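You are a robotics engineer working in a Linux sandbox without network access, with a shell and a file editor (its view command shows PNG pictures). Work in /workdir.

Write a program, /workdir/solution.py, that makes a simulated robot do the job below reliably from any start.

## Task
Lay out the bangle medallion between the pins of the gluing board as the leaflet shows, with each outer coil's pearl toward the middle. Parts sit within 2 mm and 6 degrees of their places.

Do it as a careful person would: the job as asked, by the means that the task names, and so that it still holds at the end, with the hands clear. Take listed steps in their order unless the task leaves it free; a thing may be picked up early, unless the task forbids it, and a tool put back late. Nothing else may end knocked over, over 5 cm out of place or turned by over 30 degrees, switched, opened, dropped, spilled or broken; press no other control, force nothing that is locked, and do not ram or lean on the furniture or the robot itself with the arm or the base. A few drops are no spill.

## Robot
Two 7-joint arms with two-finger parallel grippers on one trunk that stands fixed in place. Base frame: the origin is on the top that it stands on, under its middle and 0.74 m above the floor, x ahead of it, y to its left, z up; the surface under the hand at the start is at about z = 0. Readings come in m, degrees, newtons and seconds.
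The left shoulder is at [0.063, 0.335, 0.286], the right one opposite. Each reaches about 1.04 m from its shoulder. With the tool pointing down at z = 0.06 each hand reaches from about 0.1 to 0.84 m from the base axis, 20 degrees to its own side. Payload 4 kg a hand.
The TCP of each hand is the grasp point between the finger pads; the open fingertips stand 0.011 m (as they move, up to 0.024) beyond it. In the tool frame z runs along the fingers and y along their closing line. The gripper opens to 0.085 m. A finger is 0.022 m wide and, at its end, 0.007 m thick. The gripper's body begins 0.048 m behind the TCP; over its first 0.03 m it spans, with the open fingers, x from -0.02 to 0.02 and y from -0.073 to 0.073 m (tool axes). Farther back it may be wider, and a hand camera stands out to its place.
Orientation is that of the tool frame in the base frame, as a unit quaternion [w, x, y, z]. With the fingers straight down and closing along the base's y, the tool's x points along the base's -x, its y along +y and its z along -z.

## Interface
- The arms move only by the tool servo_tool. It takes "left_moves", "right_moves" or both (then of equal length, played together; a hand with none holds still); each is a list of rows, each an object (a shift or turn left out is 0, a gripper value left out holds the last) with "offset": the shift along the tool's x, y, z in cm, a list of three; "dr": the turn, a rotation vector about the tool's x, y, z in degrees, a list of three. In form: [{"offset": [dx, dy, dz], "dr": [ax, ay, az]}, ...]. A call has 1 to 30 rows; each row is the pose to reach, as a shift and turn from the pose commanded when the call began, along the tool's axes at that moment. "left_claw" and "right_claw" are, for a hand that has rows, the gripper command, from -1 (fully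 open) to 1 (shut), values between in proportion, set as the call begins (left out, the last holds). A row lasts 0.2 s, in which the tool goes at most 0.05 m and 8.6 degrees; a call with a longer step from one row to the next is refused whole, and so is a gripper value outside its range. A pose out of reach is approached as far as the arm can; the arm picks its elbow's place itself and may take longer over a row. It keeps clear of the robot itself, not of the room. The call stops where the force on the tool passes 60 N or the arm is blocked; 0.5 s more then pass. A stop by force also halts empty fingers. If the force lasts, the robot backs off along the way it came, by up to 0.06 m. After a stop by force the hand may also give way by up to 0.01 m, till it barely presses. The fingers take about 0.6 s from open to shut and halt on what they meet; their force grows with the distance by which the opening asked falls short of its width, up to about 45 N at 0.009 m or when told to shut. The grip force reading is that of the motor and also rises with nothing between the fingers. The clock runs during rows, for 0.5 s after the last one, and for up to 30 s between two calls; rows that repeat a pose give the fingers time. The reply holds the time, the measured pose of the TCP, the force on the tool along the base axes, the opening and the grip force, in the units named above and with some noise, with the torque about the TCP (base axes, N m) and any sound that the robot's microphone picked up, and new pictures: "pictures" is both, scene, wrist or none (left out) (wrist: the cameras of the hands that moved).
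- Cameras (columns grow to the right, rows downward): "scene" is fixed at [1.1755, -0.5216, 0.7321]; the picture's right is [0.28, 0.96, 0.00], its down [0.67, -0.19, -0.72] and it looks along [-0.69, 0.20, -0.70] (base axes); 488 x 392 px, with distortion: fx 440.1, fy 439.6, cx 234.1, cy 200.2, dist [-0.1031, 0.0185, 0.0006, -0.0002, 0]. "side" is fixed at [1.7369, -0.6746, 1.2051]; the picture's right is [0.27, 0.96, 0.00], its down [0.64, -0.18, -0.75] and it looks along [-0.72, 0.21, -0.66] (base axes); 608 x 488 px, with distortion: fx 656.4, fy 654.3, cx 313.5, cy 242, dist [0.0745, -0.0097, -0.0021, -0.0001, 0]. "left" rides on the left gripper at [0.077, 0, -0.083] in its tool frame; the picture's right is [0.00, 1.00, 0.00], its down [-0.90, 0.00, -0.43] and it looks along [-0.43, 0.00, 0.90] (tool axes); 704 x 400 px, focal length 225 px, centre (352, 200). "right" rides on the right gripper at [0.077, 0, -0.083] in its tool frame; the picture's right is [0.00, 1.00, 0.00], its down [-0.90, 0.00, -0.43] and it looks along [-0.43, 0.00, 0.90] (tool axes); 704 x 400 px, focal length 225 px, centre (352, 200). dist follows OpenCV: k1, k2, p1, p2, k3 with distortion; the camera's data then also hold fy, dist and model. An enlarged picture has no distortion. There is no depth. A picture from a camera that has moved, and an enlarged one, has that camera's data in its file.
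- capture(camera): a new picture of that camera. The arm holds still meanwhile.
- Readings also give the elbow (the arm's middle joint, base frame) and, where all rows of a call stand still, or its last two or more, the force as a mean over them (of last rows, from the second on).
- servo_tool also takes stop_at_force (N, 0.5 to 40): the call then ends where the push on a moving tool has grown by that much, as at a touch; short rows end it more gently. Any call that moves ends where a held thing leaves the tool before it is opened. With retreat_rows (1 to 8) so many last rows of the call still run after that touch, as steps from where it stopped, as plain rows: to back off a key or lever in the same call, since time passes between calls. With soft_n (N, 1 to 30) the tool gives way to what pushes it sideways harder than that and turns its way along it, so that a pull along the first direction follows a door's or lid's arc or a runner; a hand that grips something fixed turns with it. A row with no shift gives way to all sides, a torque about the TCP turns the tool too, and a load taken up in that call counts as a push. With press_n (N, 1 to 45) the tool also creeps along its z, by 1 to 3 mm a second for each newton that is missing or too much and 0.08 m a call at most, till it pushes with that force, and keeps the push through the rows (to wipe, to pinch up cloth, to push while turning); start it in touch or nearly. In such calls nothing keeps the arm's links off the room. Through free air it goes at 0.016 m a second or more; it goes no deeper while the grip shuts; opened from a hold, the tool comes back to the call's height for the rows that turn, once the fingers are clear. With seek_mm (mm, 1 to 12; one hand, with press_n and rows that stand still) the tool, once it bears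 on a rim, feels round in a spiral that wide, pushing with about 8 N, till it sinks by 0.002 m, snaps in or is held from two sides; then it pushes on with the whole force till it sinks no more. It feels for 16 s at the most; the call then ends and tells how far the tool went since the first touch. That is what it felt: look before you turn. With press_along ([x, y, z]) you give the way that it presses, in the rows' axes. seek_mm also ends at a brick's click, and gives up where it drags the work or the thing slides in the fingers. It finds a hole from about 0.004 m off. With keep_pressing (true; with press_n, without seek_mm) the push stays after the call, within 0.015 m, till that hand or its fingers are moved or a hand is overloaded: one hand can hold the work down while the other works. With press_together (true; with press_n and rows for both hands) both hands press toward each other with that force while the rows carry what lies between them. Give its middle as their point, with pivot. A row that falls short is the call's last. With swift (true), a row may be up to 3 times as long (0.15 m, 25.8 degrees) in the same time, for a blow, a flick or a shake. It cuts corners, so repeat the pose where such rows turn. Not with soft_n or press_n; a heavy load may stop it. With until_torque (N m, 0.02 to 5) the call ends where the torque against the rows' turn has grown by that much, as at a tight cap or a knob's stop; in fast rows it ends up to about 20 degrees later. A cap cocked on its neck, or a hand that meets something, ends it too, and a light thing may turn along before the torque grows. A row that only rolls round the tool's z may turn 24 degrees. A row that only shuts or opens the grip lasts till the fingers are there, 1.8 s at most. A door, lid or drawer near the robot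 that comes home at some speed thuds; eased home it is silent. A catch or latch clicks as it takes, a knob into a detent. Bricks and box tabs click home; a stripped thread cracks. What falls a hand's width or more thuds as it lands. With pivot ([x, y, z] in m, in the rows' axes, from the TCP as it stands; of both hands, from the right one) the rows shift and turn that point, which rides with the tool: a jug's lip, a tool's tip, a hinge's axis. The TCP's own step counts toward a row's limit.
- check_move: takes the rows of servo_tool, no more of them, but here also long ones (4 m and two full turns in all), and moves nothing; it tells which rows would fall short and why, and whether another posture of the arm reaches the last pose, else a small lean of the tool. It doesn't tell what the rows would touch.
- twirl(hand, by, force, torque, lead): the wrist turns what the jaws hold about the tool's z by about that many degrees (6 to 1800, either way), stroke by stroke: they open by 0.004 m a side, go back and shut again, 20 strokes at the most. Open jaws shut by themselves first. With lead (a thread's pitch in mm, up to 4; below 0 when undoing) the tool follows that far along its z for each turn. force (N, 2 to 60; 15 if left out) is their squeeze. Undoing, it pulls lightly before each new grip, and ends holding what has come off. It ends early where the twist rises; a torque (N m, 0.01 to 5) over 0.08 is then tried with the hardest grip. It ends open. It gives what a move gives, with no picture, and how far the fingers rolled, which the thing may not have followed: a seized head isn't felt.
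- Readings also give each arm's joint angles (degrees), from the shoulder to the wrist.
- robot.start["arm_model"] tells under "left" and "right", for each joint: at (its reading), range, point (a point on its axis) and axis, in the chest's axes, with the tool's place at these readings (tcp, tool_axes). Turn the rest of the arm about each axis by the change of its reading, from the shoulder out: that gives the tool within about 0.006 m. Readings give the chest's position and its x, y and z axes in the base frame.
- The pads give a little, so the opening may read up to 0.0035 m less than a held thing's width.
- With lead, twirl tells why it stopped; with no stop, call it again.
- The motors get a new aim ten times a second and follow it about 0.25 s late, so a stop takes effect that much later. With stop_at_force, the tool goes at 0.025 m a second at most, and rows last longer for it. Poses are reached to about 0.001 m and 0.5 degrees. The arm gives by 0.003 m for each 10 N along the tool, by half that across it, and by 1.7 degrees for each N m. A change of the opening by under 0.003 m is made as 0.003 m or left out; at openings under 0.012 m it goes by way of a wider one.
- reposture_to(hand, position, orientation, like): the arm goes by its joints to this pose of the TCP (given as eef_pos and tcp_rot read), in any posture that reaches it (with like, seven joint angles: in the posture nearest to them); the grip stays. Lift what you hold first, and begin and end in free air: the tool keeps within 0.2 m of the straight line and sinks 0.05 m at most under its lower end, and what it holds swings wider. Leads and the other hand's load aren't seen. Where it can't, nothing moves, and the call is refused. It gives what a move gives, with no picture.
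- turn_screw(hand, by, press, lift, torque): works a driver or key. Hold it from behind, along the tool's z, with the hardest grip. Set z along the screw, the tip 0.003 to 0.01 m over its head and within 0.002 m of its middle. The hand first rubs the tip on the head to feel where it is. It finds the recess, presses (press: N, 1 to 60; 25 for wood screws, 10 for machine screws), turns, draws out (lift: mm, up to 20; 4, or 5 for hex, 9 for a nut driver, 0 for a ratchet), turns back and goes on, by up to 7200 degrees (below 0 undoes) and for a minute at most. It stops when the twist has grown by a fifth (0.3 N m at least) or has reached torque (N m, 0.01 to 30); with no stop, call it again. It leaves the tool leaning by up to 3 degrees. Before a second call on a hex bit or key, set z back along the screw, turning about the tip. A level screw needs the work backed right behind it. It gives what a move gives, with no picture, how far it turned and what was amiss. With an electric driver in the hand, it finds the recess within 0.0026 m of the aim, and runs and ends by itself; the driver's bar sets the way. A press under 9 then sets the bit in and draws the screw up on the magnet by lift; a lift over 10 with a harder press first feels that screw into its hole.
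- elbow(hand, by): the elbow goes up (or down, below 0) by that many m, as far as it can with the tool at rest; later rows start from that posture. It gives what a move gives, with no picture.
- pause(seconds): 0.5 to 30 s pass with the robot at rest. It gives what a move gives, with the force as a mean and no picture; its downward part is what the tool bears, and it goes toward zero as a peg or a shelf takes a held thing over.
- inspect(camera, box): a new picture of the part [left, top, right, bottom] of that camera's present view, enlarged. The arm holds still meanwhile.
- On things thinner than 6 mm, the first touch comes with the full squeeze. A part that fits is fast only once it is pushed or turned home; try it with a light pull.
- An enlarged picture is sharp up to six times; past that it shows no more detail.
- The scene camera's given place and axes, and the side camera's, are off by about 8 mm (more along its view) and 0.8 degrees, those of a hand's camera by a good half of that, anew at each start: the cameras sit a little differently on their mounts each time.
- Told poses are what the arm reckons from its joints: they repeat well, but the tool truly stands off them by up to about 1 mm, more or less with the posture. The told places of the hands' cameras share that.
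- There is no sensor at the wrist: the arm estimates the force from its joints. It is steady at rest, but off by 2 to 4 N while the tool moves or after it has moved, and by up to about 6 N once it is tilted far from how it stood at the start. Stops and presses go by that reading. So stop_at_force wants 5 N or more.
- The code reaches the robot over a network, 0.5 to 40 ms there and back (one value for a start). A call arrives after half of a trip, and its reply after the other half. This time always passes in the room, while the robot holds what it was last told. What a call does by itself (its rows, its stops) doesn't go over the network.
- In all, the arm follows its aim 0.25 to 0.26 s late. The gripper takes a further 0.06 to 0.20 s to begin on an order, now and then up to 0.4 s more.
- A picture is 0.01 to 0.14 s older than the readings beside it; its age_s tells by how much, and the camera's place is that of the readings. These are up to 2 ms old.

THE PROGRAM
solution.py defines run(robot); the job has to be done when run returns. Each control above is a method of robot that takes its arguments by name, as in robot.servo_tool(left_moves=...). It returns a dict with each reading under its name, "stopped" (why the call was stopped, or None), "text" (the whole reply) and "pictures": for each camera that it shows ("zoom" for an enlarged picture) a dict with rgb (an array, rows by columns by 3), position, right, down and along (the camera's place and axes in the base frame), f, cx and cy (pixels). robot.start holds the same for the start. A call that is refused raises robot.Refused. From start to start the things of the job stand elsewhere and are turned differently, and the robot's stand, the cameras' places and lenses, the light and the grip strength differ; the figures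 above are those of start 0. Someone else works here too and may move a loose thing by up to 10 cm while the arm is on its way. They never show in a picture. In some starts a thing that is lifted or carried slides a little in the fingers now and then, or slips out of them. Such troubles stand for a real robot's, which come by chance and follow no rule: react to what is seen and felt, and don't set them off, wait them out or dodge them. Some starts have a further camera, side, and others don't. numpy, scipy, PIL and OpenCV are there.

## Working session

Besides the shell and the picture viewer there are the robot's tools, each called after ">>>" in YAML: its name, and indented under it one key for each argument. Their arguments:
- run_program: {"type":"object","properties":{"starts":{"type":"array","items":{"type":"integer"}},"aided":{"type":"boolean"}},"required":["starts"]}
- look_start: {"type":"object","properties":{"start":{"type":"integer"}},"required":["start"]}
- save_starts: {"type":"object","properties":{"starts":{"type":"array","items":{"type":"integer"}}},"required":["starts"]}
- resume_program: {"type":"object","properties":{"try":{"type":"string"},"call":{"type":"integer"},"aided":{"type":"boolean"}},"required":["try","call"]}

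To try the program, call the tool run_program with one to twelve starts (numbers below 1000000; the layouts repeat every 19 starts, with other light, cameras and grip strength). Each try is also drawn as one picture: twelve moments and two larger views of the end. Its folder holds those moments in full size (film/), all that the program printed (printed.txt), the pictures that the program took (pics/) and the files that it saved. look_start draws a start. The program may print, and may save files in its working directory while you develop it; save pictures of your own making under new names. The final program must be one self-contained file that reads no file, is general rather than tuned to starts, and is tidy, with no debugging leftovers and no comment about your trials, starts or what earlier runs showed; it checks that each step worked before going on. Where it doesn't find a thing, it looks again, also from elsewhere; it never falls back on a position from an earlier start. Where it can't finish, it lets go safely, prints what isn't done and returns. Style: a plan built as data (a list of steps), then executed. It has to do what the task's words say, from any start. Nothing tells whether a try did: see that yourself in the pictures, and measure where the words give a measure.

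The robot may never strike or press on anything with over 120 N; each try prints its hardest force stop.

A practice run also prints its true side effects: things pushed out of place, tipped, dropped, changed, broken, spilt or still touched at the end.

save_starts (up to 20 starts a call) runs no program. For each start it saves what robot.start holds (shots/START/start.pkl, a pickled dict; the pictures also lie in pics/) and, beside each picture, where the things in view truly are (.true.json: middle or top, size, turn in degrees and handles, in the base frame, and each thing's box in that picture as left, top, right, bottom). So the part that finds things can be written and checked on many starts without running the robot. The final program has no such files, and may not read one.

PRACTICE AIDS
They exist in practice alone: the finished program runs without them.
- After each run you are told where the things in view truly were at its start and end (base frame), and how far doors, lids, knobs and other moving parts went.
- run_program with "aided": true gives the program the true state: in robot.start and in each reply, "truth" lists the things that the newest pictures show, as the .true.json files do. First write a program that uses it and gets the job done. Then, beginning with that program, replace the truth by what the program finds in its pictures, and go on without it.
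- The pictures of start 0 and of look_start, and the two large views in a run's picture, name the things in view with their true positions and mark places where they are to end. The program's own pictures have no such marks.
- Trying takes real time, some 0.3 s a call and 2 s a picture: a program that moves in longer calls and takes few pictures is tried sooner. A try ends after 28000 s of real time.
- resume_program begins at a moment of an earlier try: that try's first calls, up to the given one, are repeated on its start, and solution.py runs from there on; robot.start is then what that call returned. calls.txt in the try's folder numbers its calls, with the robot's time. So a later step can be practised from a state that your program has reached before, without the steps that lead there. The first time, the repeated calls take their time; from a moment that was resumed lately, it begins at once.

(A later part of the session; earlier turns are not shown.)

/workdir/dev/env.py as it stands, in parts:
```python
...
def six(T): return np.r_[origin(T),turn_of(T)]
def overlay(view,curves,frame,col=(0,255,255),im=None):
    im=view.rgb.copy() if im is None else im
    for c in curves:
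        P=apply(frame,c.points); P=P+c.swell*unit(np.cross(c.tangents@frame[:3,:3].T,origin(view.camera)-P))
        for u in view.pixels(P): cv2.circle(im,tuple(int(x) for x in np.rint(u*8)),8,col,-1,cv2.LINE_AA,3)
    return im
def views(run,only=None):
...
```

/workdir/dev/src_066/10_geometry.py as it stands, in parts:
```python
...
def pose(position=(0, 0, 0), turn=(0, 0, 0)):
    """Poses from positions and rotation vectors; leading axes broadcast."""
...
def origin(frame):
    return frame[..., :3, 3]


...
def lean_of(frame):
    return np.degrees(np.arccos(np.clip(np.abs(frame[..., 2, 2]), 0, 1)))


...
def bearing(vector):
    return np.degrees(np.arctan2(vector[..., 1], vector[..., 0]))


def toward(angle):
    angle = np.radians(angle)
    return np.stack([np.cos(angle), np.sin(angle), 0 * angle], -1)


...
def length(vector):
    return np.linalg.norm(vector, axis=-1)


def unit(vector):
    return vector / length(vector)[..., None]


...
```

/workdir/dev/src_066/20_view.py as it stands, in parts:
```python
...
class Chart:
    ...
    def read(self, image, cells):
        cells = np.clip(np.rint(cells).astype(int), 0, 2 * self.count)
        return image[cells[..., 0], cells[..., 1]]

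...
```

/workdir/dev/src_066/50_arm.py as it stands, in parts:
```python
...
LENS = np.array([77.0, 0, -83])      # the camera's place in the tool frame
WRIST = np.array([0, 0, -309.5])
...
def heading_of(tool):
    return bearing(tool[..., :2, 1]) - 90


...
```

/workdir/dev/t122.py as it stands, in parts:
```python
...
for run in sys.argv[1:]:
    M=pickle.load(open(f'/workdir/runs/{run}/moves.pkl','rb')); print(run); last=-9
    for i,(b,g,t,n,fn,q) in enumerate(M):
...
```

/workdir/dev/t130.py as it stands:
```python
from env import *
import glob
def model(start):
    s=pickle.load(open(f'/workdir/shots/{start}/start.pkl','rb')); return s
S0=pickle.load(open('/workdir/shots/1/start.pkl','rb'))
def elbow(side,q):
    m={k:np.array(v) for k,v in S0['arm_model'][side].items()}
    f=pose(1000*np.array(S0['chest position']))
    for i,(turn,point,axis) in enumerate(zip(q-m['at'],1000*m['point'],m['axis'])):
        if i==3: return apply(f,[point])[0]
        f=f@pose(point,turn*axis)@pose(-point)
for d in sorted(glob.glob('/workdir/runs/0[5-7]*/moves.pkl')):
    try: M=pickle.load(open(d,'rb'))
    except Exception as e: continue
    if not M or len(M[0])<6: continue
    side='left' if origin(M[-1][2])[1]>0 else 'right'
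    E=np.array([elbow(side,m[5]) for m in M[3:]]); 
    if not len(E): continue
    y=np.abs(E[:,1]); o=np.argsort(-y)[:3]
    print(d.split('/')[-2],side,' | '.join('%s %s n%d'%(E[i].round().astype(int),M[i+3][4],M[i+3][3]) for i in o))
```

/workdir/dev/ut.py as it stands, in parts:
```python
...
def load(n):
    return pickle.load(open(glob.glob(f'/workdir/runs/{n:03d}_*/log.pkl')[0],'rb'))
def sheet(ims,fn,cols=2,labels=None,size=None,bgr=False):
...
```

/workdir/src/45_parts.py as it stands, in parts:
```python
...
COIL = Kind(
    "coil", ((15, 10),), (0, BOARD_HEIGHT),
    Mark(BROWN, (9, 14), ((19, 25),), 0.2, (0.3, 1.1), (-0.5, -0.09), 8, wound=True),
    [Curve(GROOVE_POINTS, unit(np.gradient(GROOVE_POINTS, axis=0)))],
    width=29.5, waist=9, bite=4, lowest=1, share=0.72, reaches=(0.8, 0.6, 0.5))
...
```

View /workdir/runs/070_start7/film.png

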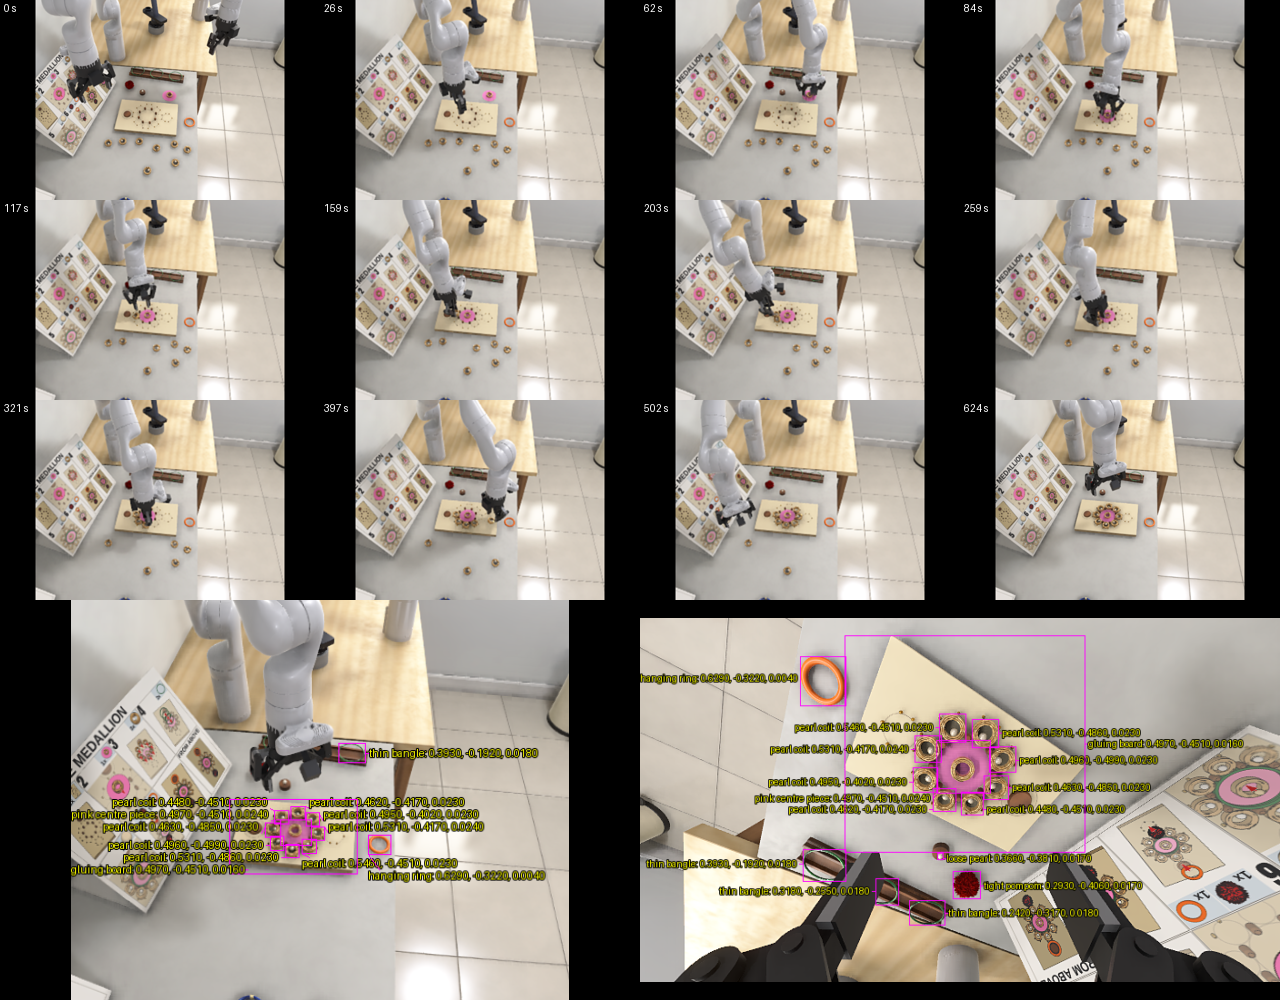

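```bash
cd /workdir/dev; cat > t131.py <<'E'
from env import *
exec(open('t130.py').read().split("for d in")[0].split('\n',1)[1])
S={'right':np.array([63,-335,286.]),'left':np.array([63,335,286.])}
def rep(run,thr):
    M=pickle.load(open(f'/workdir/runs/{run}/moves.pkl','rb'))
    side='left' if origin(M[-1][2])[1]>0 else 'right'; sg=1 if side=='left' else -1
    def off(m):
        w=origin(m[2]@pose(WRIST))-S[side]; e=elbow(side,m[5])-S[side]
        return e@toward(bearing(w)+90)
    def tw(T): return (heading_of(T)-bearing(origin(T@pose(WRIST))-S[side]))%360
    def wall(m):
        e=elbow(side,m[5]); return ((e[:2]-[496.5,451*sg])@[-.707,.707*sg])
    for i in range(4,len(M)):
        if wall(M[i])>thr and wall(M[i])>wall(M[i-1])+5:
            print(run,i,' -> '.join('[tw%.0f l%.0f wr%.0f off%.0f d%.0f %s n%d]'%(tw(m[2]),lean_of(m[2]),length(origin(m[2]@pose(WRIST))-S[side]),off(m),wall(m),m[4][:5],m[3]) for m in M[i-2:i+1]))
for d in sorted(glob.glob('/workdir/runs/0[67]*/moves.pkl')): rep(d.split('/')[-2],285)
E
python t131.py | cut -c1-220
```

```text
064_start103 7 [tw89 l0 wr520 off30 d187 sweep n2] -> [tw84 l0 wr469 off37 d175 sweep n4] -> [tw107 l25 wr340 off78 d302 sweep n9]
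067_start0 393 [tw155 l10 wr642 off-21 d127 take n5] -> [tw217 l10 wr508 off-90 d222 sweep n8] -> [tw275 l10 wr415 off-159 d288 sweep n8]
069_start1 148 [tw76 l20 wr515 off38 d-1 take n4] -> [tw152 l20 wr409 off-15 d95 sweep n9] -> [tw238 l20 wr439 off-189 d307 sweep n9]
069_start18 7 [tw89 l0 wr521 off26 d181 sweep n2] -> [tw85 l0 wr471 off32 d170 sweep n4] -> [tw106 l25 wr341 off73 d295 sweep n9]
069_start3 358 [tw162 l0 wr413 off-66 d188 surve n3] -> [tw222 l0 wr465 off-90 d250 sweep n7] -> [tw281 l0 wr530 off-113 d293 sweep n7]
070_start11 66 [tw141 l1 wr441 off-39 d164 sweep n10] -> [tw207 l16 wr353 off-86 d240 sweep n10] -> [tw214 l19 wr352 off-116 d286 set_d n2]
070_start11 70 [tw215 l20 wr349 off-113 d283 g n3] -> [tw215 l20 wr349 off-112 d282 let_g n4] -> [tw215 l20 wr353 off-121 d294 let_g n3]
070_start11 158 [tw205 l5 wr531 off-45 d90 grasp n4] -> [tw205 l5 wr535 off-45 d96 take n3] -> [tw265 l27 wr469 off-159 d309 sweep n9]
070_start11 215 [tw174 l0 wr399 off-81 d194 sweep n2] -> [tw169 l0 wr405 off-84 d175 sweep n1] -> [tw245 l30 wr362 off-191 d344 sweep n11]
070_start18 7 [tw89 l0 wr522 off27 d180 sweep n2] -> [tw85 l0 wr470 off32 d170 sweep n4] -> [tw107 l25 wr340 off74 d297 sweep n9]
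070_start18 104 [tw265 l15 wr501 off-62 d17 take n4] -> [tw177 l15 wr427 off43 d163 sweep n10] -> [tw90 l15 wr486 off170 d311 sweep n10]
070_start18 185 [tw219 l0 wr362 off-4 d129 sweep n2] -> [tw147 l16 wr314 off65 d220 sweep n10] -> [tw74 l30 wr415 off223 d427 sweep n9]
070_start3 208 [tw171 l7 wr394 off22 d122 sweep n10] -> [tw255 l14 wr408 off-82 d262 sweep n10] -> [tw321 l20 wr511 off-142 d319 sweep n9]
070_start3 425 [tw128 l0 wr431 off-51 d155 surve n3] -> [tw209 l0 wr473 off-87 d242 sweep n9] -> [tw281 l0 wr529 off-115 d295 sweep n8]
070_start3 480 [tw96 l0 wr460 off-38 d126 surve n2] -> [tw193 l0 wr483 off-83 d229 sweep n11] -> [tw281 l0 wr530 off-121 d300 sweep n10]
070_start7 57 [tw102 l0 wr439 off24 d87 sweep n2] -> [tw176 l15 wr361 off-22 d152 sweep n11] -> [tw268 l28 wr406 off-205 d408 sweep n11]
070_start7 94 [tw220 l1 wr411 off-42 d180 sweep n3] -> [tw216 l0 wr417 off-37 d194 sweep n2] -> [tw271 l18 wr430 off-123 d310 sweep n8]
070_start9 44 [tw273 l0 wr465 off-132 d261 sweep n11] -> [tw270 l0 wr453 off-61 d225 sweep n2] -> [tw295 l30 wr490 off-141 d342 sweep n6]
070_start9 350 [tw81 l10 wr511 off45 d15 take n2] -> [tw183 l10 wr404 off-56 d163 sweep n12] -> [tw278 l10 wr418 off-176 d303 sweep n11]
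```

```bash
cd /workdir; cat runs/070_start3/printed.txt | cut -c1-150; awk '/== coil 8/{f=1} f' runs/070_start3/trace.txt | grep -v -e 'view ' -e refit -e elbow -e '    board' | cut -c1-190 | head -90
```

```text
coil 3: it doesn't lie on its seat yet.
coil 5: it can't be set down as it is held.
coil 5: the arm stopped short (stopped in row 1 (right hand): the held thing left the tool; the commanded pose is now the measured one).
coil 5: the arm stopped short (stopped in row 3 (right hand): the held thing left the tool; the commanded pose is now the measured one).
coil 6: it doesn't lie on its seat yet.
coil 8: the fingers closed on nothing.
coil 8: it can't be set down as it is held.
coil 8: it can't be set down as it is held.
coil 8: the fingers closed on nothing.
coil 8: the fingers closed on nothing.
coil 8: the fingers closed on nothing.
coil 8: the fingers closed on nothing.
coil 8: the fingers closed on nothing.
coil 8: the fingers closed on nothing.
coil 8: the fingers closed on nothing.
coil 8: the arm stopped short (stopped in row 2 (right hand): the held thing left the tool; the commanded pose is now the measured one).
real 1118 s, 339 pictures
== coil 8
    locate coil at [ 451.8 -459.1   32. ] yaw -74.1 lean 33.6 moved [ 0.9 -1.5  9. ] -74.7 share 0.81/100 TRUTH d[ 1.8 -1.1] z17 dyaw 67.9 tilt 32
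    locate coil at [ 451.8 -459.2   32.5] yaw -70.0 lean 34.1 moved [ 0.9 -1.5  6.5] -72.2 share 0.76/94 TRUTH d[ 1.8 -1.2] z17 dyaw 72.0 tilt 32
    locate coil at [ 452.7 -458.3   26.5] yaw -142.9 lean 32.3 moved [ 1.8 -0.7 -2.5] -148.4 share 0.92/114 TRUTH d[ 2.7 -0.3] z11 dyaw -0.9 tilt 32
    locate coil at [ 453.1 -458.6   31.2] yaw 30.7 lean 37.3 moved [ 2.2 -1.   2.2] 28.4 share 0.72/89 TRUTH d[ 3.1 -0.6] z16 dyaw 172.7 tilt 32
    made out [ 452.7  -458.32   26.48   32.22  -28.39 -142.06    1.  ] cpu 15.8
  grip p[ 446.3 -453.4   55.6] h125 tw127 lean25 wr318 op 42.5 held [-5.3 -2.4 29.6] cpu 6.2
    locate coil at [ 452.7 -458.7   26.5] yaw -142.4 lean 32.3 moved [ 0.  -0.4  0.1] 0.5 share 0.86/107 TRUTH d[ 2.7 -0.7] z12 dyaw -0.4 tilt 32
    lower True err [-0.1  0.1  0.6] F [-2.2  0.3  1.3]
!! pick the fingers closed on nothing
  recovered
    locate coil at [ 450.8 -459.8   26.1] yaw -143.1 lean 31.3 moved [-1.9 -1.1 -0.4] -0.4 share 0.93/115 TRUTH d[2.8 0.2] z11 dyaw -0.1 tilt 31
    locate coil at [ 449.9 -460.7   31.3] yaw -68.4 lean 31.8 moved [-2.8 -2.   8.3] -68.9 share 0.78/97 TRUTH d[ 1.9 -0.7] z16 dyaw 74.6 tilt 31
    locate coil at [ 449.8 -460.7   31. ] yaw -68.8 lean 31.5 moved [-2.9 -1.9  8. ] -68.2 share 0.77/96 TRUTH d[ 1.8 -0.7] z16 dyaw 74.2 tilt 31
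    locate coil at [ 450.  -460.7   32. ] yaw -66.0 lean 32.4 moved [-2.7 -2.   6. ] -68.2 share 0.76/94 TRUTH d[ 2.  -0.7] z17 dyaw 77.0 tilt 31
    locate coil at [ 450.7 -459.8   25.9] yaw -140.9 lean 30.9 moved [-2.  -1.1 -0.1] -143.2 share 0.94/116 TRUTH d[2.7 0.2] z11 dyaw 2.1 tilt 31
    made out [ 450.73 -459.77   25.94   32.16  -24.95 -140.42    1.  ] cpu 4.1
  grip p[ 436.  -454.4   52.4] h160 tw177 lean15 wr324 op 42.5 held [ 8.3  0.  29.6] cpu 4.2
    locate coil at [ 450.7 -460.2   25.9] yaw -143.0 lean 30.9 moved [-0.  -0.4 -0. ] -2.1 share 0.84/104 TRUTH d[ 2.7 -0.2] z11 dyaw -0.0 tilt 31
    lower True err [ 0.3 -0.1  0.2] F [-1.   0.3 -0.1]
    picked op 29.9/20 [ 8.2 -0.1 29.6]
    locate coil at [ 446.6 -449.8   47.6] yaw -52.0 lean 0.1 moved [-0.2  0.1  0.2] -52.0 share 0.69/86 TRUTH d[-0.4  0.2] z-0 dyaw -53.0 tilt 2
    held [ 8.1  0.  29.3]
!! place it can't be set down as it is held
    lower True err [-0.3  0.2  0.5] F [-1.2  0.9  0.9]
  recovered
survey cpu 6.4 pe(413,-347,12) co(450,-460,27) ba(247,-315,16) ba(315,-245,16) ba(384,-176,16) ha(342,-418,0) po(530,-231,0) leaflet ([364.0, -531.0, 0.0, 0.0, 0.0, 44.0, 1.0], 0) rests 3
    locate coil at [ 450.1 -459.    26. ] yaw -141.8 lean 30.7 moved [ 0.2  0.9 -1.1] 56.3 share 0.95/118 TRUTH d[3.1 0. ] z11 dyaw -0.8 tilt 30
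    made out [ 450.15 -458.98   26.02   32.04  -24.86 -141.29    1.  ] cpu 0.1
    locate coil at [ 450.4 -458.6   26.1] yaw -142.0 lean 30.7 moved [0.3 0.4 0.1] -0.2 share 0.98/122 TRUTH d[3.4 0.4] z11 dyaw -1.0 tilt 30
  seated coil 8 False [ 3.5 -8.   8.1] lean 30.7 yaw -142.1
  grip p[ 435.7 -453.2   52.6] h160 tw177 lean15 wr323 op 42.5 held [ 8.3  0.1 29.6] cpu 6.3
    locate coil at [ 450.5 -459.7   26. ] yaw -141.3 lean 30.7 moved [ 0.1 -1.1 -0.1] 0.7 share 0.81/100 TRUTH d[ 3.5 -0.7] z11 dyaw -0.3 tilt 30
    lower True err [-0.   0.3  0.3] F [-1.3  0.1  0.4]
    picked op 29.9/19 [ 8.5  0.4 29.5]
    locate coil at [ 445.6 -450.3   47.3] yaw -53.2 lean 0.3 moved [-0.3 -0.  -0.1] -53.2 share 0.65/80 TRUTH d[-0.4  0.7] z0 dyaw -53.2 tilt 4
    held [ 8.8  0.1 29.6]
!! place it can't be set down as it is held
    lower True err [-0.2 -0.2 -0.2] F [-0.2  1.5  2.3]
  recovered
survey cpu 5.1 pe(413,-347,12) co(451,-460,26) ba(246,-316,16) ba(315,-246,16) ba(384,-176,16) ha(341,-418,0) po(530,-232,0) leaflet ([364.0, -531.0, 0.0, 0.0, 0.0, 44.0, 1.0], 0) rests 3
    locate coil at [ 450.6 -458.8   26. ] yaw -142.3 lean 30.7 moved [-0.1  1.3 -0.5] 56.2 share 0.96/119 TRUTH d[ 2.6 -0.8] z11 dyaw -1.3 tilt 30
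    made out [ 450.6  -458.82   26.     32.26  -24.72 -141.78    1.  ] cpu 0.1
    locate coil at [ 450.4 -459.1   26.3] yaw -142.5 lean 30.7 moved [-0.2 -0.3  0.3] -0.2 share 0.96/119 TRUTH d[ 2.4 -1.1] z11 dyaw -1.5 tilt 30
  seated coil 8 False [ 3.3 -8.   8.4] lean 30.7 yaw -142.5
  grip p[ 445.1 -456.    56.3] h125 tw128 lean25 wr317 op 42.5 held [-7.6 -2.6 29.6] cpu 7.4
    locate coil at [ 450.3 -458.9   26.1] yaw -142.0 lean 30.7 moved [-0.1  0.2 -0.2] 0.5 share 0.85/106 TRUTH d[ 2.3 -0.9] z11 dyaw -1.0 tilt 30
    lower True err [0.4 0.  0.3] F [-2.   1.2  0.1]
!! pick the fingers closed on nothing
  recovered
survey cpu 5.3 pe(413,-347,12) co(450,-459,26) ba(246,-316,16) ba(315,-246,16) ba(383,-176,16) ha(341,-418,0) po(531,-231,0) leaflet ([364.0, -531.0, 0.0, 0.0, 0.0, 44.0, 1.0], 0) rests 3
    locate coil at [ 450.3 -459.5   26.1] yaw -144.4 lean 30.7 moved [ 0.  -0.6  0.1] -2.1 share 0.97/120 TRUTH d[ 3.3 -0.5] z11 dyaw -0.4 tilt 30
    made out [ 450.33 -459.53   26.12   33.04  -24.31 -143.93    1.  ] cpu 0.1
  grip p[ 445.2 -456.8   55.3] h-55 tw308 lean25 wr317 op 42.5 held [ 7.6  2.6 28.6] cpu 7.2
    locate coil at [ 450.3 -458.9   25.5] yaw -143.5 lean 30.7 moved [-0.1  0.6 -0.6] 0.9 share 0.94/117 TRUTH d[3.3 0.1] z11 dyaw 0.5 tilt 30
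    lower True err [0.  0.1 0.1] F [-1.4 -0.7  1.4]
    STOPPED stopped in row 2 (right hand): the held thing left the tool; the commanded pose is now the measured one p[ 447.  -455.5   56.5] h-55 tw308 lean25 wr317 goal p[ 445.2 -456.2   54.
!! pick the fingers closed on nothing
  recovered
survey cpu 5.2 pe(413,-347,12) co(450,-459,26) ba(246,-315,16) ba(314,-245,16) ba(383,-176,16) ha(341,-419,0) po(531,-231,0) leaflet ([364.0, -531.0, 0.0, 0.0, 0.0, 44.0, 1.0], 0) rests 3
    locate coil at [ 450.4 -460.    25.9] yaw -146.6 lean 30.7 moved [ 0.1 -1.   0.3] -2.7 share 0.90/111 TRUTH d[3.4 0. ] z11 dyaw 0.4 tilt 31
    locate coil at [ 449.4 -461.1   32.2] yaw -71.4 lean 32.4 moved [-0.9 -2.2  6.2] -73.6 share 0.74/92 TRUTH d[ 2.4 -1.1] z17 dyaw 75.6 tilt 31
    locate coil at [ 450.4 -460.3   26.3] yaw -147.1 lean 31.3 moved [ 0.1 -1.4  0.3] -149.4 share 0.95/118 TRUTH d[ 3.4 -0.3] z11 dyaw -0.1 tilt 31
    made out [ 450.36 -460.32   26.3    32.83  -26.66 -146.39    1.  ] cpu 3.7
  grip p[ 444.1 -455.5   55.5] h125 tw128 lean25 wr316 op 42.5 held [-5.4 -2.4 29.6] cpu 7.9
    locate coil at [ 450.2 -460.6   26.1] yaw -147.6 lean 31.3 moved [-0.2 -0.3 -0.2] -0.5 share 0.89/110 TRUTH d[ 3.2 -0.6] z11 dyaw -0.6 tilt 31
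    lower True err [ 0.1 -0.1  0.1] F [-2.6  0.2  0.8]
!! pick the fingers closed on nothing
  recovered
survey cpu 5.5 pe(413,-347,12) co(450,-461,26) ba(246,-315,16) ba(314,-245,16) ba(383,-176,16) ha(341,-419,0) po(531,-232,0) leaflet ([364.0, -531.0, 0.0, 0.0, 0.0, 44.0, 1.0], 0) rests 3
    locate coil at [ 450.1 -460.5   26.2] yaw -147.1 lean 31.3 moved [-0.1  0.1  0.1] 0.2 share 0.96/119 TRUTH d[ 3.1 -0.5] z11 dyaw -0.1 tilt 31
    made out [ 450.12 -460.52   26.16   32.83  -26.66 -146.39    1.  ] cpu 0.1
  grip p[ 443.2 -448.5   52.1] h105 tw95 lean35 wr345 op 42.5 held [-3.9 -3.6 29. ] cpu 9.4
    locate coil at [ 449.9 -460.3   26.2] yaw -147.3 lean 31.3 moved [-0.2  0.2  0. ] -0.2 share 0.98/121 TRUTH d[ 2.9 -0.3] z11 dyaw -0.3 tilt 31
    lower True err [ 0.1 -0.4  0.2] F [-1.8  2.2  0.3]
!! pick the fingers closed on nothing
  recovered
survey cpu 5.6 pe(413,-347,12) co(450,-460,26) ba(246,-315,16) ba(315,-245,16) ba(384,-175,16) ha(341,-418,0) po(531,-231,0) leaflet ([364.0, -531.0, 0.0, 0.0, 0.0, 44.0, 1.0], 0) rests 3
    locate coil at [ 449.  -460.5   25.9] yaw -146.5 lean 31.3 moved [-0.9 -0.2 -0.2] 0.7 share 0.94/117 TRUTH d[ 3.  -0.5] z11 dyaw -0.5 tilt 31
    made out [ 449.04 -460.55   25.93   32.59  -26.77 -145.8     1.  ] cpu 0.1
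  grip p[ 443.7 -454.5   54.6] h-75 tw308 lean10 wr442 op 42.5 held [-12.1   3.6  27. ] cpu 7.7
    locate coil at [ 449.6 -461.1   25.7] yaw -146.5 lean 31.3 moved [ 0.6 -0.6 -0.2] -0.0 share 1.00/124 TRUTH d[ 3.6 -1.1] z11 dyaw -0.5 tilt 31
    lower True err [-0.2  0.3 -0.1] F [-2.   0.   1.3]
!! pick the fingers closed on nothing
  recovered
survey cpu 6.0 pe(413,-347,12) co(450,-461,26) ba(246,-315,16) ba(314,-245,16) ba(383,-175,16) ha(341,-418,0) po(531,-232,0) leaflet ([364.0, -531.0, 0.0, 0.0, 0.0, 44.0, 1.0], 0) rests 3
    locate coil at [ 448.6 -460.8   26.1] yaw -148.4 lean 31.3 moved [-1.   0.3  0.3] -1.9 share 0.93/115 TRUTH d[3.6 0.2] z11 dyaw -0.4 tilt 31
    locate coil at [ 447.7 -461.7   31.3] yaw -78.9 lean 32.1 moved [-1.9 -0.6  8.3] -79.4 share 0.74/92 TRUTH d[ 2.7 -0.7] z16 dyaw 69.1 tilt 31
    locate coil at [ 447.7 -461.8   32.1] yaw -73.9 lean 32.6 moved [-1.9 -0.7  6.1] -76.1 share 0.76/94 TRUTH d[ 2.7 -0.8] z17 dyaw 74.1 tilt 31
    locate coil at [ 448.6 -460.9   26.3] yaw -148.6 lean 31.6 moved [-1.   0.2  0.3] -150.9 share 0.93/115 TRUTH d[3.6 0.1] z11 dyaw -0.6 tilt 31
```

```bash
cd /workdir; cat src/45_parts.py; awk '/== coil 8/{f=1} f' runs/070_start3/trace.txt | grep -n -B1 'yaw -52.0\|yaw -53.2' | cut -c1-200
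```

```text
# ---------------------------------------------------------------- the parts

# A part's frame lies in the middle of its foot; a coil's x points to its pearl.
# The groove between a coil's turns: its radius at every 6 degrees.
GROOVE = np.array([
    937, 962, 990, 1012, 1019, 1033, 1059, 1078, 1087, 1096, 1105, 1119, 1127, 1130, 1132, 1132, 1141, 1145, 1135,
    1131, 1132, 1131, 1123, 1114, 1107, 1094, 1084, 1075, 1066, 1061, 1054, 1044, 1036, 1037, 1039, 1038, 1040,
    1046, 1060, 1075, 1075, 1068, 1070, 1074, 1080, 1084, 1084, 1080, 1078, 1082, 1092, 1098, 1087, 1084, 1088,
    1103, 1116, 1118, 1126, 1137, 1153, 1181, 1192, 1204, 1219, 1234, 1240, 1246, 1258, 1269, 1287, 1285, 1291,
    1302, 1307, 1308, 1318, 1325, 1324, 1315, 1311, 1312, 1315, 1304, 1294, 1289, 1279, 1273, 1278, 1262, 1255,
    1248, 1250, 1242, 1238, 1240, 1246, 1259, 1260, 1258, 1258, 1263, 1268, 1267, 1261, 1262, 1261, 1263, 1260,
    1257, 1254, 1249, 1256, 1268, 1269, 1271, 1285, 1299, 1317, 1324, 1344, 1368, 1385, 1423]) / 100
GROOVE_ANGLES = -86.6 + 6.0 * np.arange(len(GROOVE))
GROOVE_HEIGHT = 9.8
GROOVE_POINTS = GROOVE[:, None] * toward(GROOVE_ANGLES) + GROOVE_HEIGHT * Z
# Ways in which a coil may lean from where it was seen, and in which a fallen one may lie on other things.
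LEANS = np.array([pose(GROOVE_HEIGHT * Z, lean * toward(way)) @ pose(-GROOVE_HEIGHT * Z)
                  for lean in (6, 12, 18, 24, 30) for way in range(0, 360, 360 // (3 + lean // 2))])
TUMBLES = np.array([pose(5 * Z), pose(10 * Z)] + [
    pose((2 + lean / 4) * Z, lean * toward(way)) for lean in (12, 24, 36, 48) for way in range(0, 360, 720 // lean)])
MIRROR = np.diag([1.0, -1, 1, 1])   # a coil on its face looks like its mirror image, and gets a mirrored frame
BANGLE_BORE = 30.5
REST_HEIGHT = 16.0
STAND_HEIGHT = 12.0


@dataclass(frozen=True, eq=False)
class Mark:
    """How a part shows from above: a ring whose tone is higher than in the rings beside it."""
    tone: tuple
    ring: tuple
    beside: tuple       # the last of these lies outside the part
    contrast: float
    warm: tuple         # the usual range of the ring's own colour; sunlight or shade may take it beyond
    pink: tuple
    height: float
    wound: bool = False     # whether lines run round it, which tell it even among its like


@dataclass(frozen=True, eq=False)
class Kind:
    name: str
    body: tuple         # pairs of radius and height
    levels: tuple       # the heights at which it may lie, likeliest first
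    mark: Mark
    curves: list
    width: float        # between the pads
    waist: float        # the height at which the pads take it
    bite: float         # how far inside the pads' edges that point should lie
    lowest: float       # how low the fingertips may go
    graze: float = 0.0  # how far they may press into what it lies on
    force: float = 12   # the least with which the pads should press
    share: float = 0.3  # of its curves, what has to be seen
    reaches: tuple = (3, 1.5, 0.8, 0.6)
    slant: float = 3    # the angle from above at which it is best measured
    ball: bool = False
    elusive: bool = False   # easily mistaken from afar and easily knocked, so it is sought before the work begins

    @property
    def radius(self):
        return self.body[0][0]


@dataclass(eq=False)
class Part:
    kind: Kind
    frame: np.ndarray
    traced: bool = False    # whether its place is known from more than a survey


def tube(radius, height, girth, tone, contrast):
    return [circle(radius, 90, height * Z, tone=tone, contrast=contrast, side=side, swell=side * girth)
            for side in (1, -1)]


def ball(radius, height, tone, contrast):
    return [circle(0, 72, height * Z, tone=tone, contrast=contrast, side=1, swell=radius)]


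CENTRE = Kind(
    "centre piece", ((33.5, 1.2), (15, 11)), (0, BOARD_HEIGHT),
    Mark(PINK, (19, 31), ((0, 13), (36, 42)), 0.2, (0, 0.5), (0.5, 1.2), 1),
    [circle(33.15, 120, 0.6 * Z, tone=PINK, contrast=0.2, side=1, swell=0.4)],
    width=29.5, waist=8, bite=4.5, lowest=2.5)
COIL = Kind(
    "coil", ((15, 10),), (0, BOARD_HEIGHT),
    Mark(BROWN, (9, 14), ((19, 25),), 0.2, (0.3, 1.1), (-0.5, -0.09), 8, wound=True),
    [Curve(GROOVE_POINTS, unit(np.gradient(GROOVE_POINTS, axis=0)))],
    width=29.5, waist=9, bite=4, lowest=1, share=0.72, reaches=(0.8, 0.6, 0.5))
BANGLE = Kind(
    "bangle", ((33.5, 3),), (REST_HEIGHT, 0, BOARD_HEIGHT + 10),
    Mark(GREEN, (30.5, 33.5), ((26, 29), (35, 38)), 0.1, (-1.5, 0.4), (-4, -0.15), 1.5),
    tube(31.95, 1.5, 1.25, GREEN, 0.25),
    width=66.8, waist=1.5, bite=3.3, lowest=-4, graze=2.3, share=0.45, reaches=(3, 1.6, 1.2), slant=25)
PEARL = Kind(
    "pearl", ((4.5, 9),), (STAND_HEIGHT, 0, BOARD_HEIGHT),
    Mark(BRIGHT, (0, 3), ((5.5, 8.5),), 0.1, (0, 0.5), (-0.25, 0.15), 4.5),
    ball(4.45, 4.5, None, 0.15),
    width=8.8, waist=4.5, bite=1.8, lowest=2.5, share=0.45, reaches=(2, 1, 0.6), ball=True, elusive=True)
RING = Kind(
    "hanging ring", ((24, 7),), (0, BOARD_HEIGHT),
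    Mark(WARM, (17.5, 23.5), ((10, 15), (26, 31)), 0.2, (0.8, 2.5), (-0.9, 0.3), 3.5),
    tube(20.5, 3.5, 3.5, WARM, 0.2),
    width=48, waist=3.5, bite=2.5, lowest=0.8)
POMPOM = Kind(
    "pompom", ((22, 40),), (0, BOARD_HEIGHT),
    Mark(RED, (0, 19), ((27, 35),), 0.8, (1, 3), (1, 3), 17),
    ball(21.5, 15.5, RED, 0.3),
    width=38, waist=17, bite=8, lowest=5, force=5, reaches=(6, 5, 5), ball=True)


def spot(view, kind, around, half, step=1.0):
    """Where the view shows the kind's mark near a level frame: pairs of (score, frame), odd colours last."""
    mark = kind.mark
    chart = Chart(view, raised(around, mark.height), half, step)
    tone = chart.tone(mark.tone)
    score = chart.band(tone, *mark.ring) - np.max([chart.band(tone, *ring) for ring in mark.beside], 0)
    if mark.wound:
        score += 8 * (chart.roundness(mark.ring[0] - 2, mark.ring[1] + 2.5) - 0.2)
    colours, whole = chart.band(chart.logs, *mark.ring), chart.band(chart.seen, *mark.ring)
    spokes = toward(np.arange(48) * 7.5)[:, :2] / step
    found = []
    for cell in chart.peaks(score, 12, mark.contrast):
        tints = np.array([WARM, PINK]) @ colours[tuple(cell)]
        oddness = np.abs(tints - np.clip(tints, *np.transpose([mark.warm, mark.pink]))) @ (1, 2)
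        if whole[tuple(cell)] > 0.8 and oddness < 0.45:
            ring, outside = (chart.read(tone, cell + np.multiply.outer(np.linspace(*radii, 5), spokes)).mean(0)
                             for radii in (mark.ring, mark.beside[-1]))
            weakest = (ring - outside).reshape(8, -1).mean(1).min()
            merit = (score[tuple(cell)] + 2 * weakest) / 3 - 5 * (oddness > 0) - oddness
            found.append((merit, raised(chart.frame_at(cell), -mark.height)))
    return sorted(found, key=lambda pair: -pair[0])


def top_bangle(views, seat, guess):
    """The pose of a bangle on or over a seat, told from those below it by views from opposite sides; or None."""
    curves = [replace(curve, upper=True, swell=1.5 * curve.side) for curve in BANGLE.curves]
    starts = [guess, seat]
    for shift, lean, ways in ((2, 6, np.arange(0, 360, 60)), (6.5, 12, np.arange(0, 360, 36))):
        starts += list(seat @ pose(shift * toward(ways) + 3 * Z, lean * toward(ways - 90)))
    fits = [fit(views, curves, start, (3, 3, 8, 0.01), (3, 1.6, 1)) for start in starts]
    return best_fit(found for found in fits if origin(found.frame - seat)[2] > -2 and found.share > BANGLE.share)


def find_foot(views, middle):
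    """The way from a pompom's middle to its flat foot, where no strands stand out; None if the views don't show it."""
    turn, slope = lattice(np.arange(0, 360, 6), np.arange(0, 127, 6)).T
    ways, total, weight = level(middle, turn) @ about(Y, slope), 0.1, np.full(len(turn), 0.1)
    cap = unit(np.vstack([Z + radius * toward(np.arange(0, 360, 3.6 / radius)) for radius in (0.1, 0.2, 0.3, 0.4)]))
    for view in views:
        red, grain = np.float32(view.logs @ RED > 1), view.grain(middle)
        fine, coarse = (cv2.GaussianBlur(red * view.logs[..., 0], (0, 0), blur / grain)
                        / (cv2.GaussianBlur(red, (0, 0), blur / grain) + 1e-3) for blur in (0.3, 1))
        facing = ways[:, :3, 2] @ unit(origin(view.camera) - middle)
        # Edge on, the foot shows as a gap in the outline; face on, as a smooth patch that lies deeper.
        pixels = view.pixels(apply(ways, np.multiply.outer(20 - 7 * np.maximum(facing, 0), cap)))
        strands = cv2.remap(red * np.abs(fine - coarse), np.float32(pixels), None, cv2.INTER_LINEAR).mean(1)
        say = np.clip(facing + 0.2, 0, 1)
        total, weight = total + say * strands / (np.median(strands[facing > 0]) + 1e-6), weight + say
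    roughness = total / weight
    return ways[roughness.argmin(), :3, 2] if roughness.min() < 0.38 else None


def align_groove(view, guess, doubt):
    """The coil's pose near the guess at which its groove lies on the darkest lines."""
    chart = Chart(view, guess @ pose(GROOVE_HEIGHT * Z), 15 + doubt, 0.25)
    bright = chart.tone(BRIGHT)
    lines = np.clip(cv2.GaussianBlur(bright, (0, 0), 3) - cv2.GaussianBlur(bright, (0, 0), 0.7), -0.2, 0.2)
    reach, best = int(15 / chart.step), (-np.inf, guess)
    for yaw in range(0, 360, 8):
        pattern = np.zeros((2 * reach + 1,) * 2, np.float32)
        pattern[tuple(np.rint(apply(about(Z, yaw), GROOVE_POINTS)[:, :2] / chart.step).astype(int).T + reach)] = 1
        _, score, _, (column, row) = cv2.minMaxLoc(cv2.matchTemplate(lines, pattern, cv2.TM_CCORR))
        if score > best[0]:
            best = (score, chart.frame_at((row + reach, column + reach), yaw) @ pose(-GROOVE_HEIGHT * Z))
    return best[1]


def groove_turn(view, frame):
    """How far a coil is turned from the frame, told by the ends and the bends of its groove."""
    def bends(unwound):
        blurs = [ndimage.gaussian_filter(unwound, (1, width), mode=("wrap", "nearest")) for width in (1.5, 6)]
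        lines = np.clip(blurs[0] - blurs[1], -0.25, 0.25)
        return np.fft.rfft(lines - ndimage.gaussian_filter1d(lines, 7, axis=0, mode="wrap"), axis=0)

    radii, angles = np.arange(7, 16, 0.1), np.arange(GROOVE_ANGLES[0] - 3, GROOVE_ANGLES[-1] + 4).astype(int)
    pattern = np.zeros((360, len(radii)))
    beside = radii - np.interp(angles, GROOVE_ANGLES, GROOVE)[:, None]
    np.add.at(pattern, angles % 360, -0.6 * np.exp(-5 * beside ** 2))
    points = apply(frame, toward(np.arange(360.0))[:, None] * radii[:, None] + GROOVE_HEIGHT * Z)
    seen = np.nan_to_num(view.colours(points) @ BRIGHT)
    return wrapped(np.fft.irfft((bends(seen) * bends(pattern).conj()).sum(1), 1440).argmax() / 4)


def locate(view, kind, guess, doubt=4.0):
    """The part's pose within the doubt of the guess, or None if the view doesn't show it there."""
    def refine(start, lean):
        return fit([view], kind.curves, start, (3, 0.1 if kind.ball else 3, lean, 0.01), kind.reaches)

    hub = kind.curves[0].points[0]
    sight = unit(origin(inverse(guess) @ view.camera) - hub)
    if kind.ball and sight[2] < 0.55:
        # From the side, a ball's outline tells its height rather than its distance: turn it to face the camera.
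        swivel = pose(hub, np.degrees(np.arccos(sight[2])) * unit(np.cross(Z, sight))) @ pose(-hub)
        found = locate(view, kind, guess @ swivel, doubt)
        return found and replace(found, frame=found.frame @ inverse(swivel))
    if kind is COIL:
        starts = [align_groove(view, guess, doubt)]
    else:
        count = round(doubt / kind.reaches[0] / 1.5)
        ticks = np.arange(-count, count + 1) * doubt / max(count, 1)
        starts = guess @ pose(lattice(ticks, ticks, [0]))
    lean = 0.01 if kind.ball else 8
    found = best_fit(refine(start, lean) for start in starts)
    plain = refine(pose(origin(found.frame - guess)) @ guess @ about(Z, yaw_of(inverse(guess) @ found.frame)), 0.01)
    if plain.count > 0.9 * found.count:
        found, lean = plain, 0.01
    for _ in range(3 if kind is COIL else 0):
        found = refine(found.frame @ about(Z, groove_turn(view, found.frame)), lean)
    middle = origin(found.frame @ pose(kind.waist * Z))
    facing = unit(origin(view.camera) - middle) @ found.frame[:3, 2]
    needed = kind.share * (np.clip(facing / 0.8, 0.8, 1) ** 1.5 if kind is COIL else 1)
    if kind is PEARL and np.median(view.colours(middle + lattice([-2, 0, 2], [-2, 0, 2], [0])[None]) @ RED) > 0.18:
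        return None
    return found if found.share > needed and found.count > 15 else None


32-  view 170 check_hold c558 t775 p[ 446.4 -449.5   78. ] h-54 tw314 lean16 wr353 q [-12  28  -5 125  43  21  94] F [-1.6  1.5 -0.1] op 29.9/19
33:    locate coil at [ 446.6 -449.8   47.6] yaw -52.0 lean 0.1 moved [-0.2  0.1  0.2] -52.0 share 0.69/86 TRUTH d[-0.4  0.2] z-0 dyaw -53.0 tilt 2
--
64-  view 185 check_hold c598 t830 p[ 446.  -450.6   78.2] h-55 tw313 lean16 wr358 q [-25  31 -22 124  56  28  82] F [-1.6 -0.4  1. ] op 29.9/19
65:    locate coil at [ 445.6 -450.3   47.3] yaw -53.2 lean 0.3 moved [-0.3 -0.  -0.1] -53.2 share 0.65/80 TRUTH d[-0.4  0.7] z0 dyaw -53.2 tilt 4
```

```bash
cd /workdir/dev; cat > t132.py <<'E'
from env import *
V=views('070_start3',lambda n,e:n in (169,170,184,185))
ims=[]
for v in V:
    if v is None: continue
    im=v.rgb.copy()
    for f in v.e['fits'][:1]:
        print(v.tag,f['share'],six(f['guess']),f['frame'] is not None and six(f['frame']), v.e['held'] is not None and unit(LENS-origin(v.e['held']))@v.e['held'][:3,2])
        if f['frame'] is not None: im=overlay(v,COIL.curves,f['frame'])
    ims+= [v.rgb,im]
sheet(ims,'a.png',2)
E
python t132.py
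```

```text
check_hold 0.6935483870967742 [ 446.79 -449.88   47.4    -0.07   -0.1     0.03] [ 446.57 -449.83   47.64   -0.02   -0.12  -51.97] 0.6754361299172976
check_hold 0.6451612903225806 [ 445.89 -450.31   47.49   -0.19    0.18    0.05] [ 445.62 -450.34   47.34   -0.26    0.08  -53.2 ] 0.6821897500871676
```

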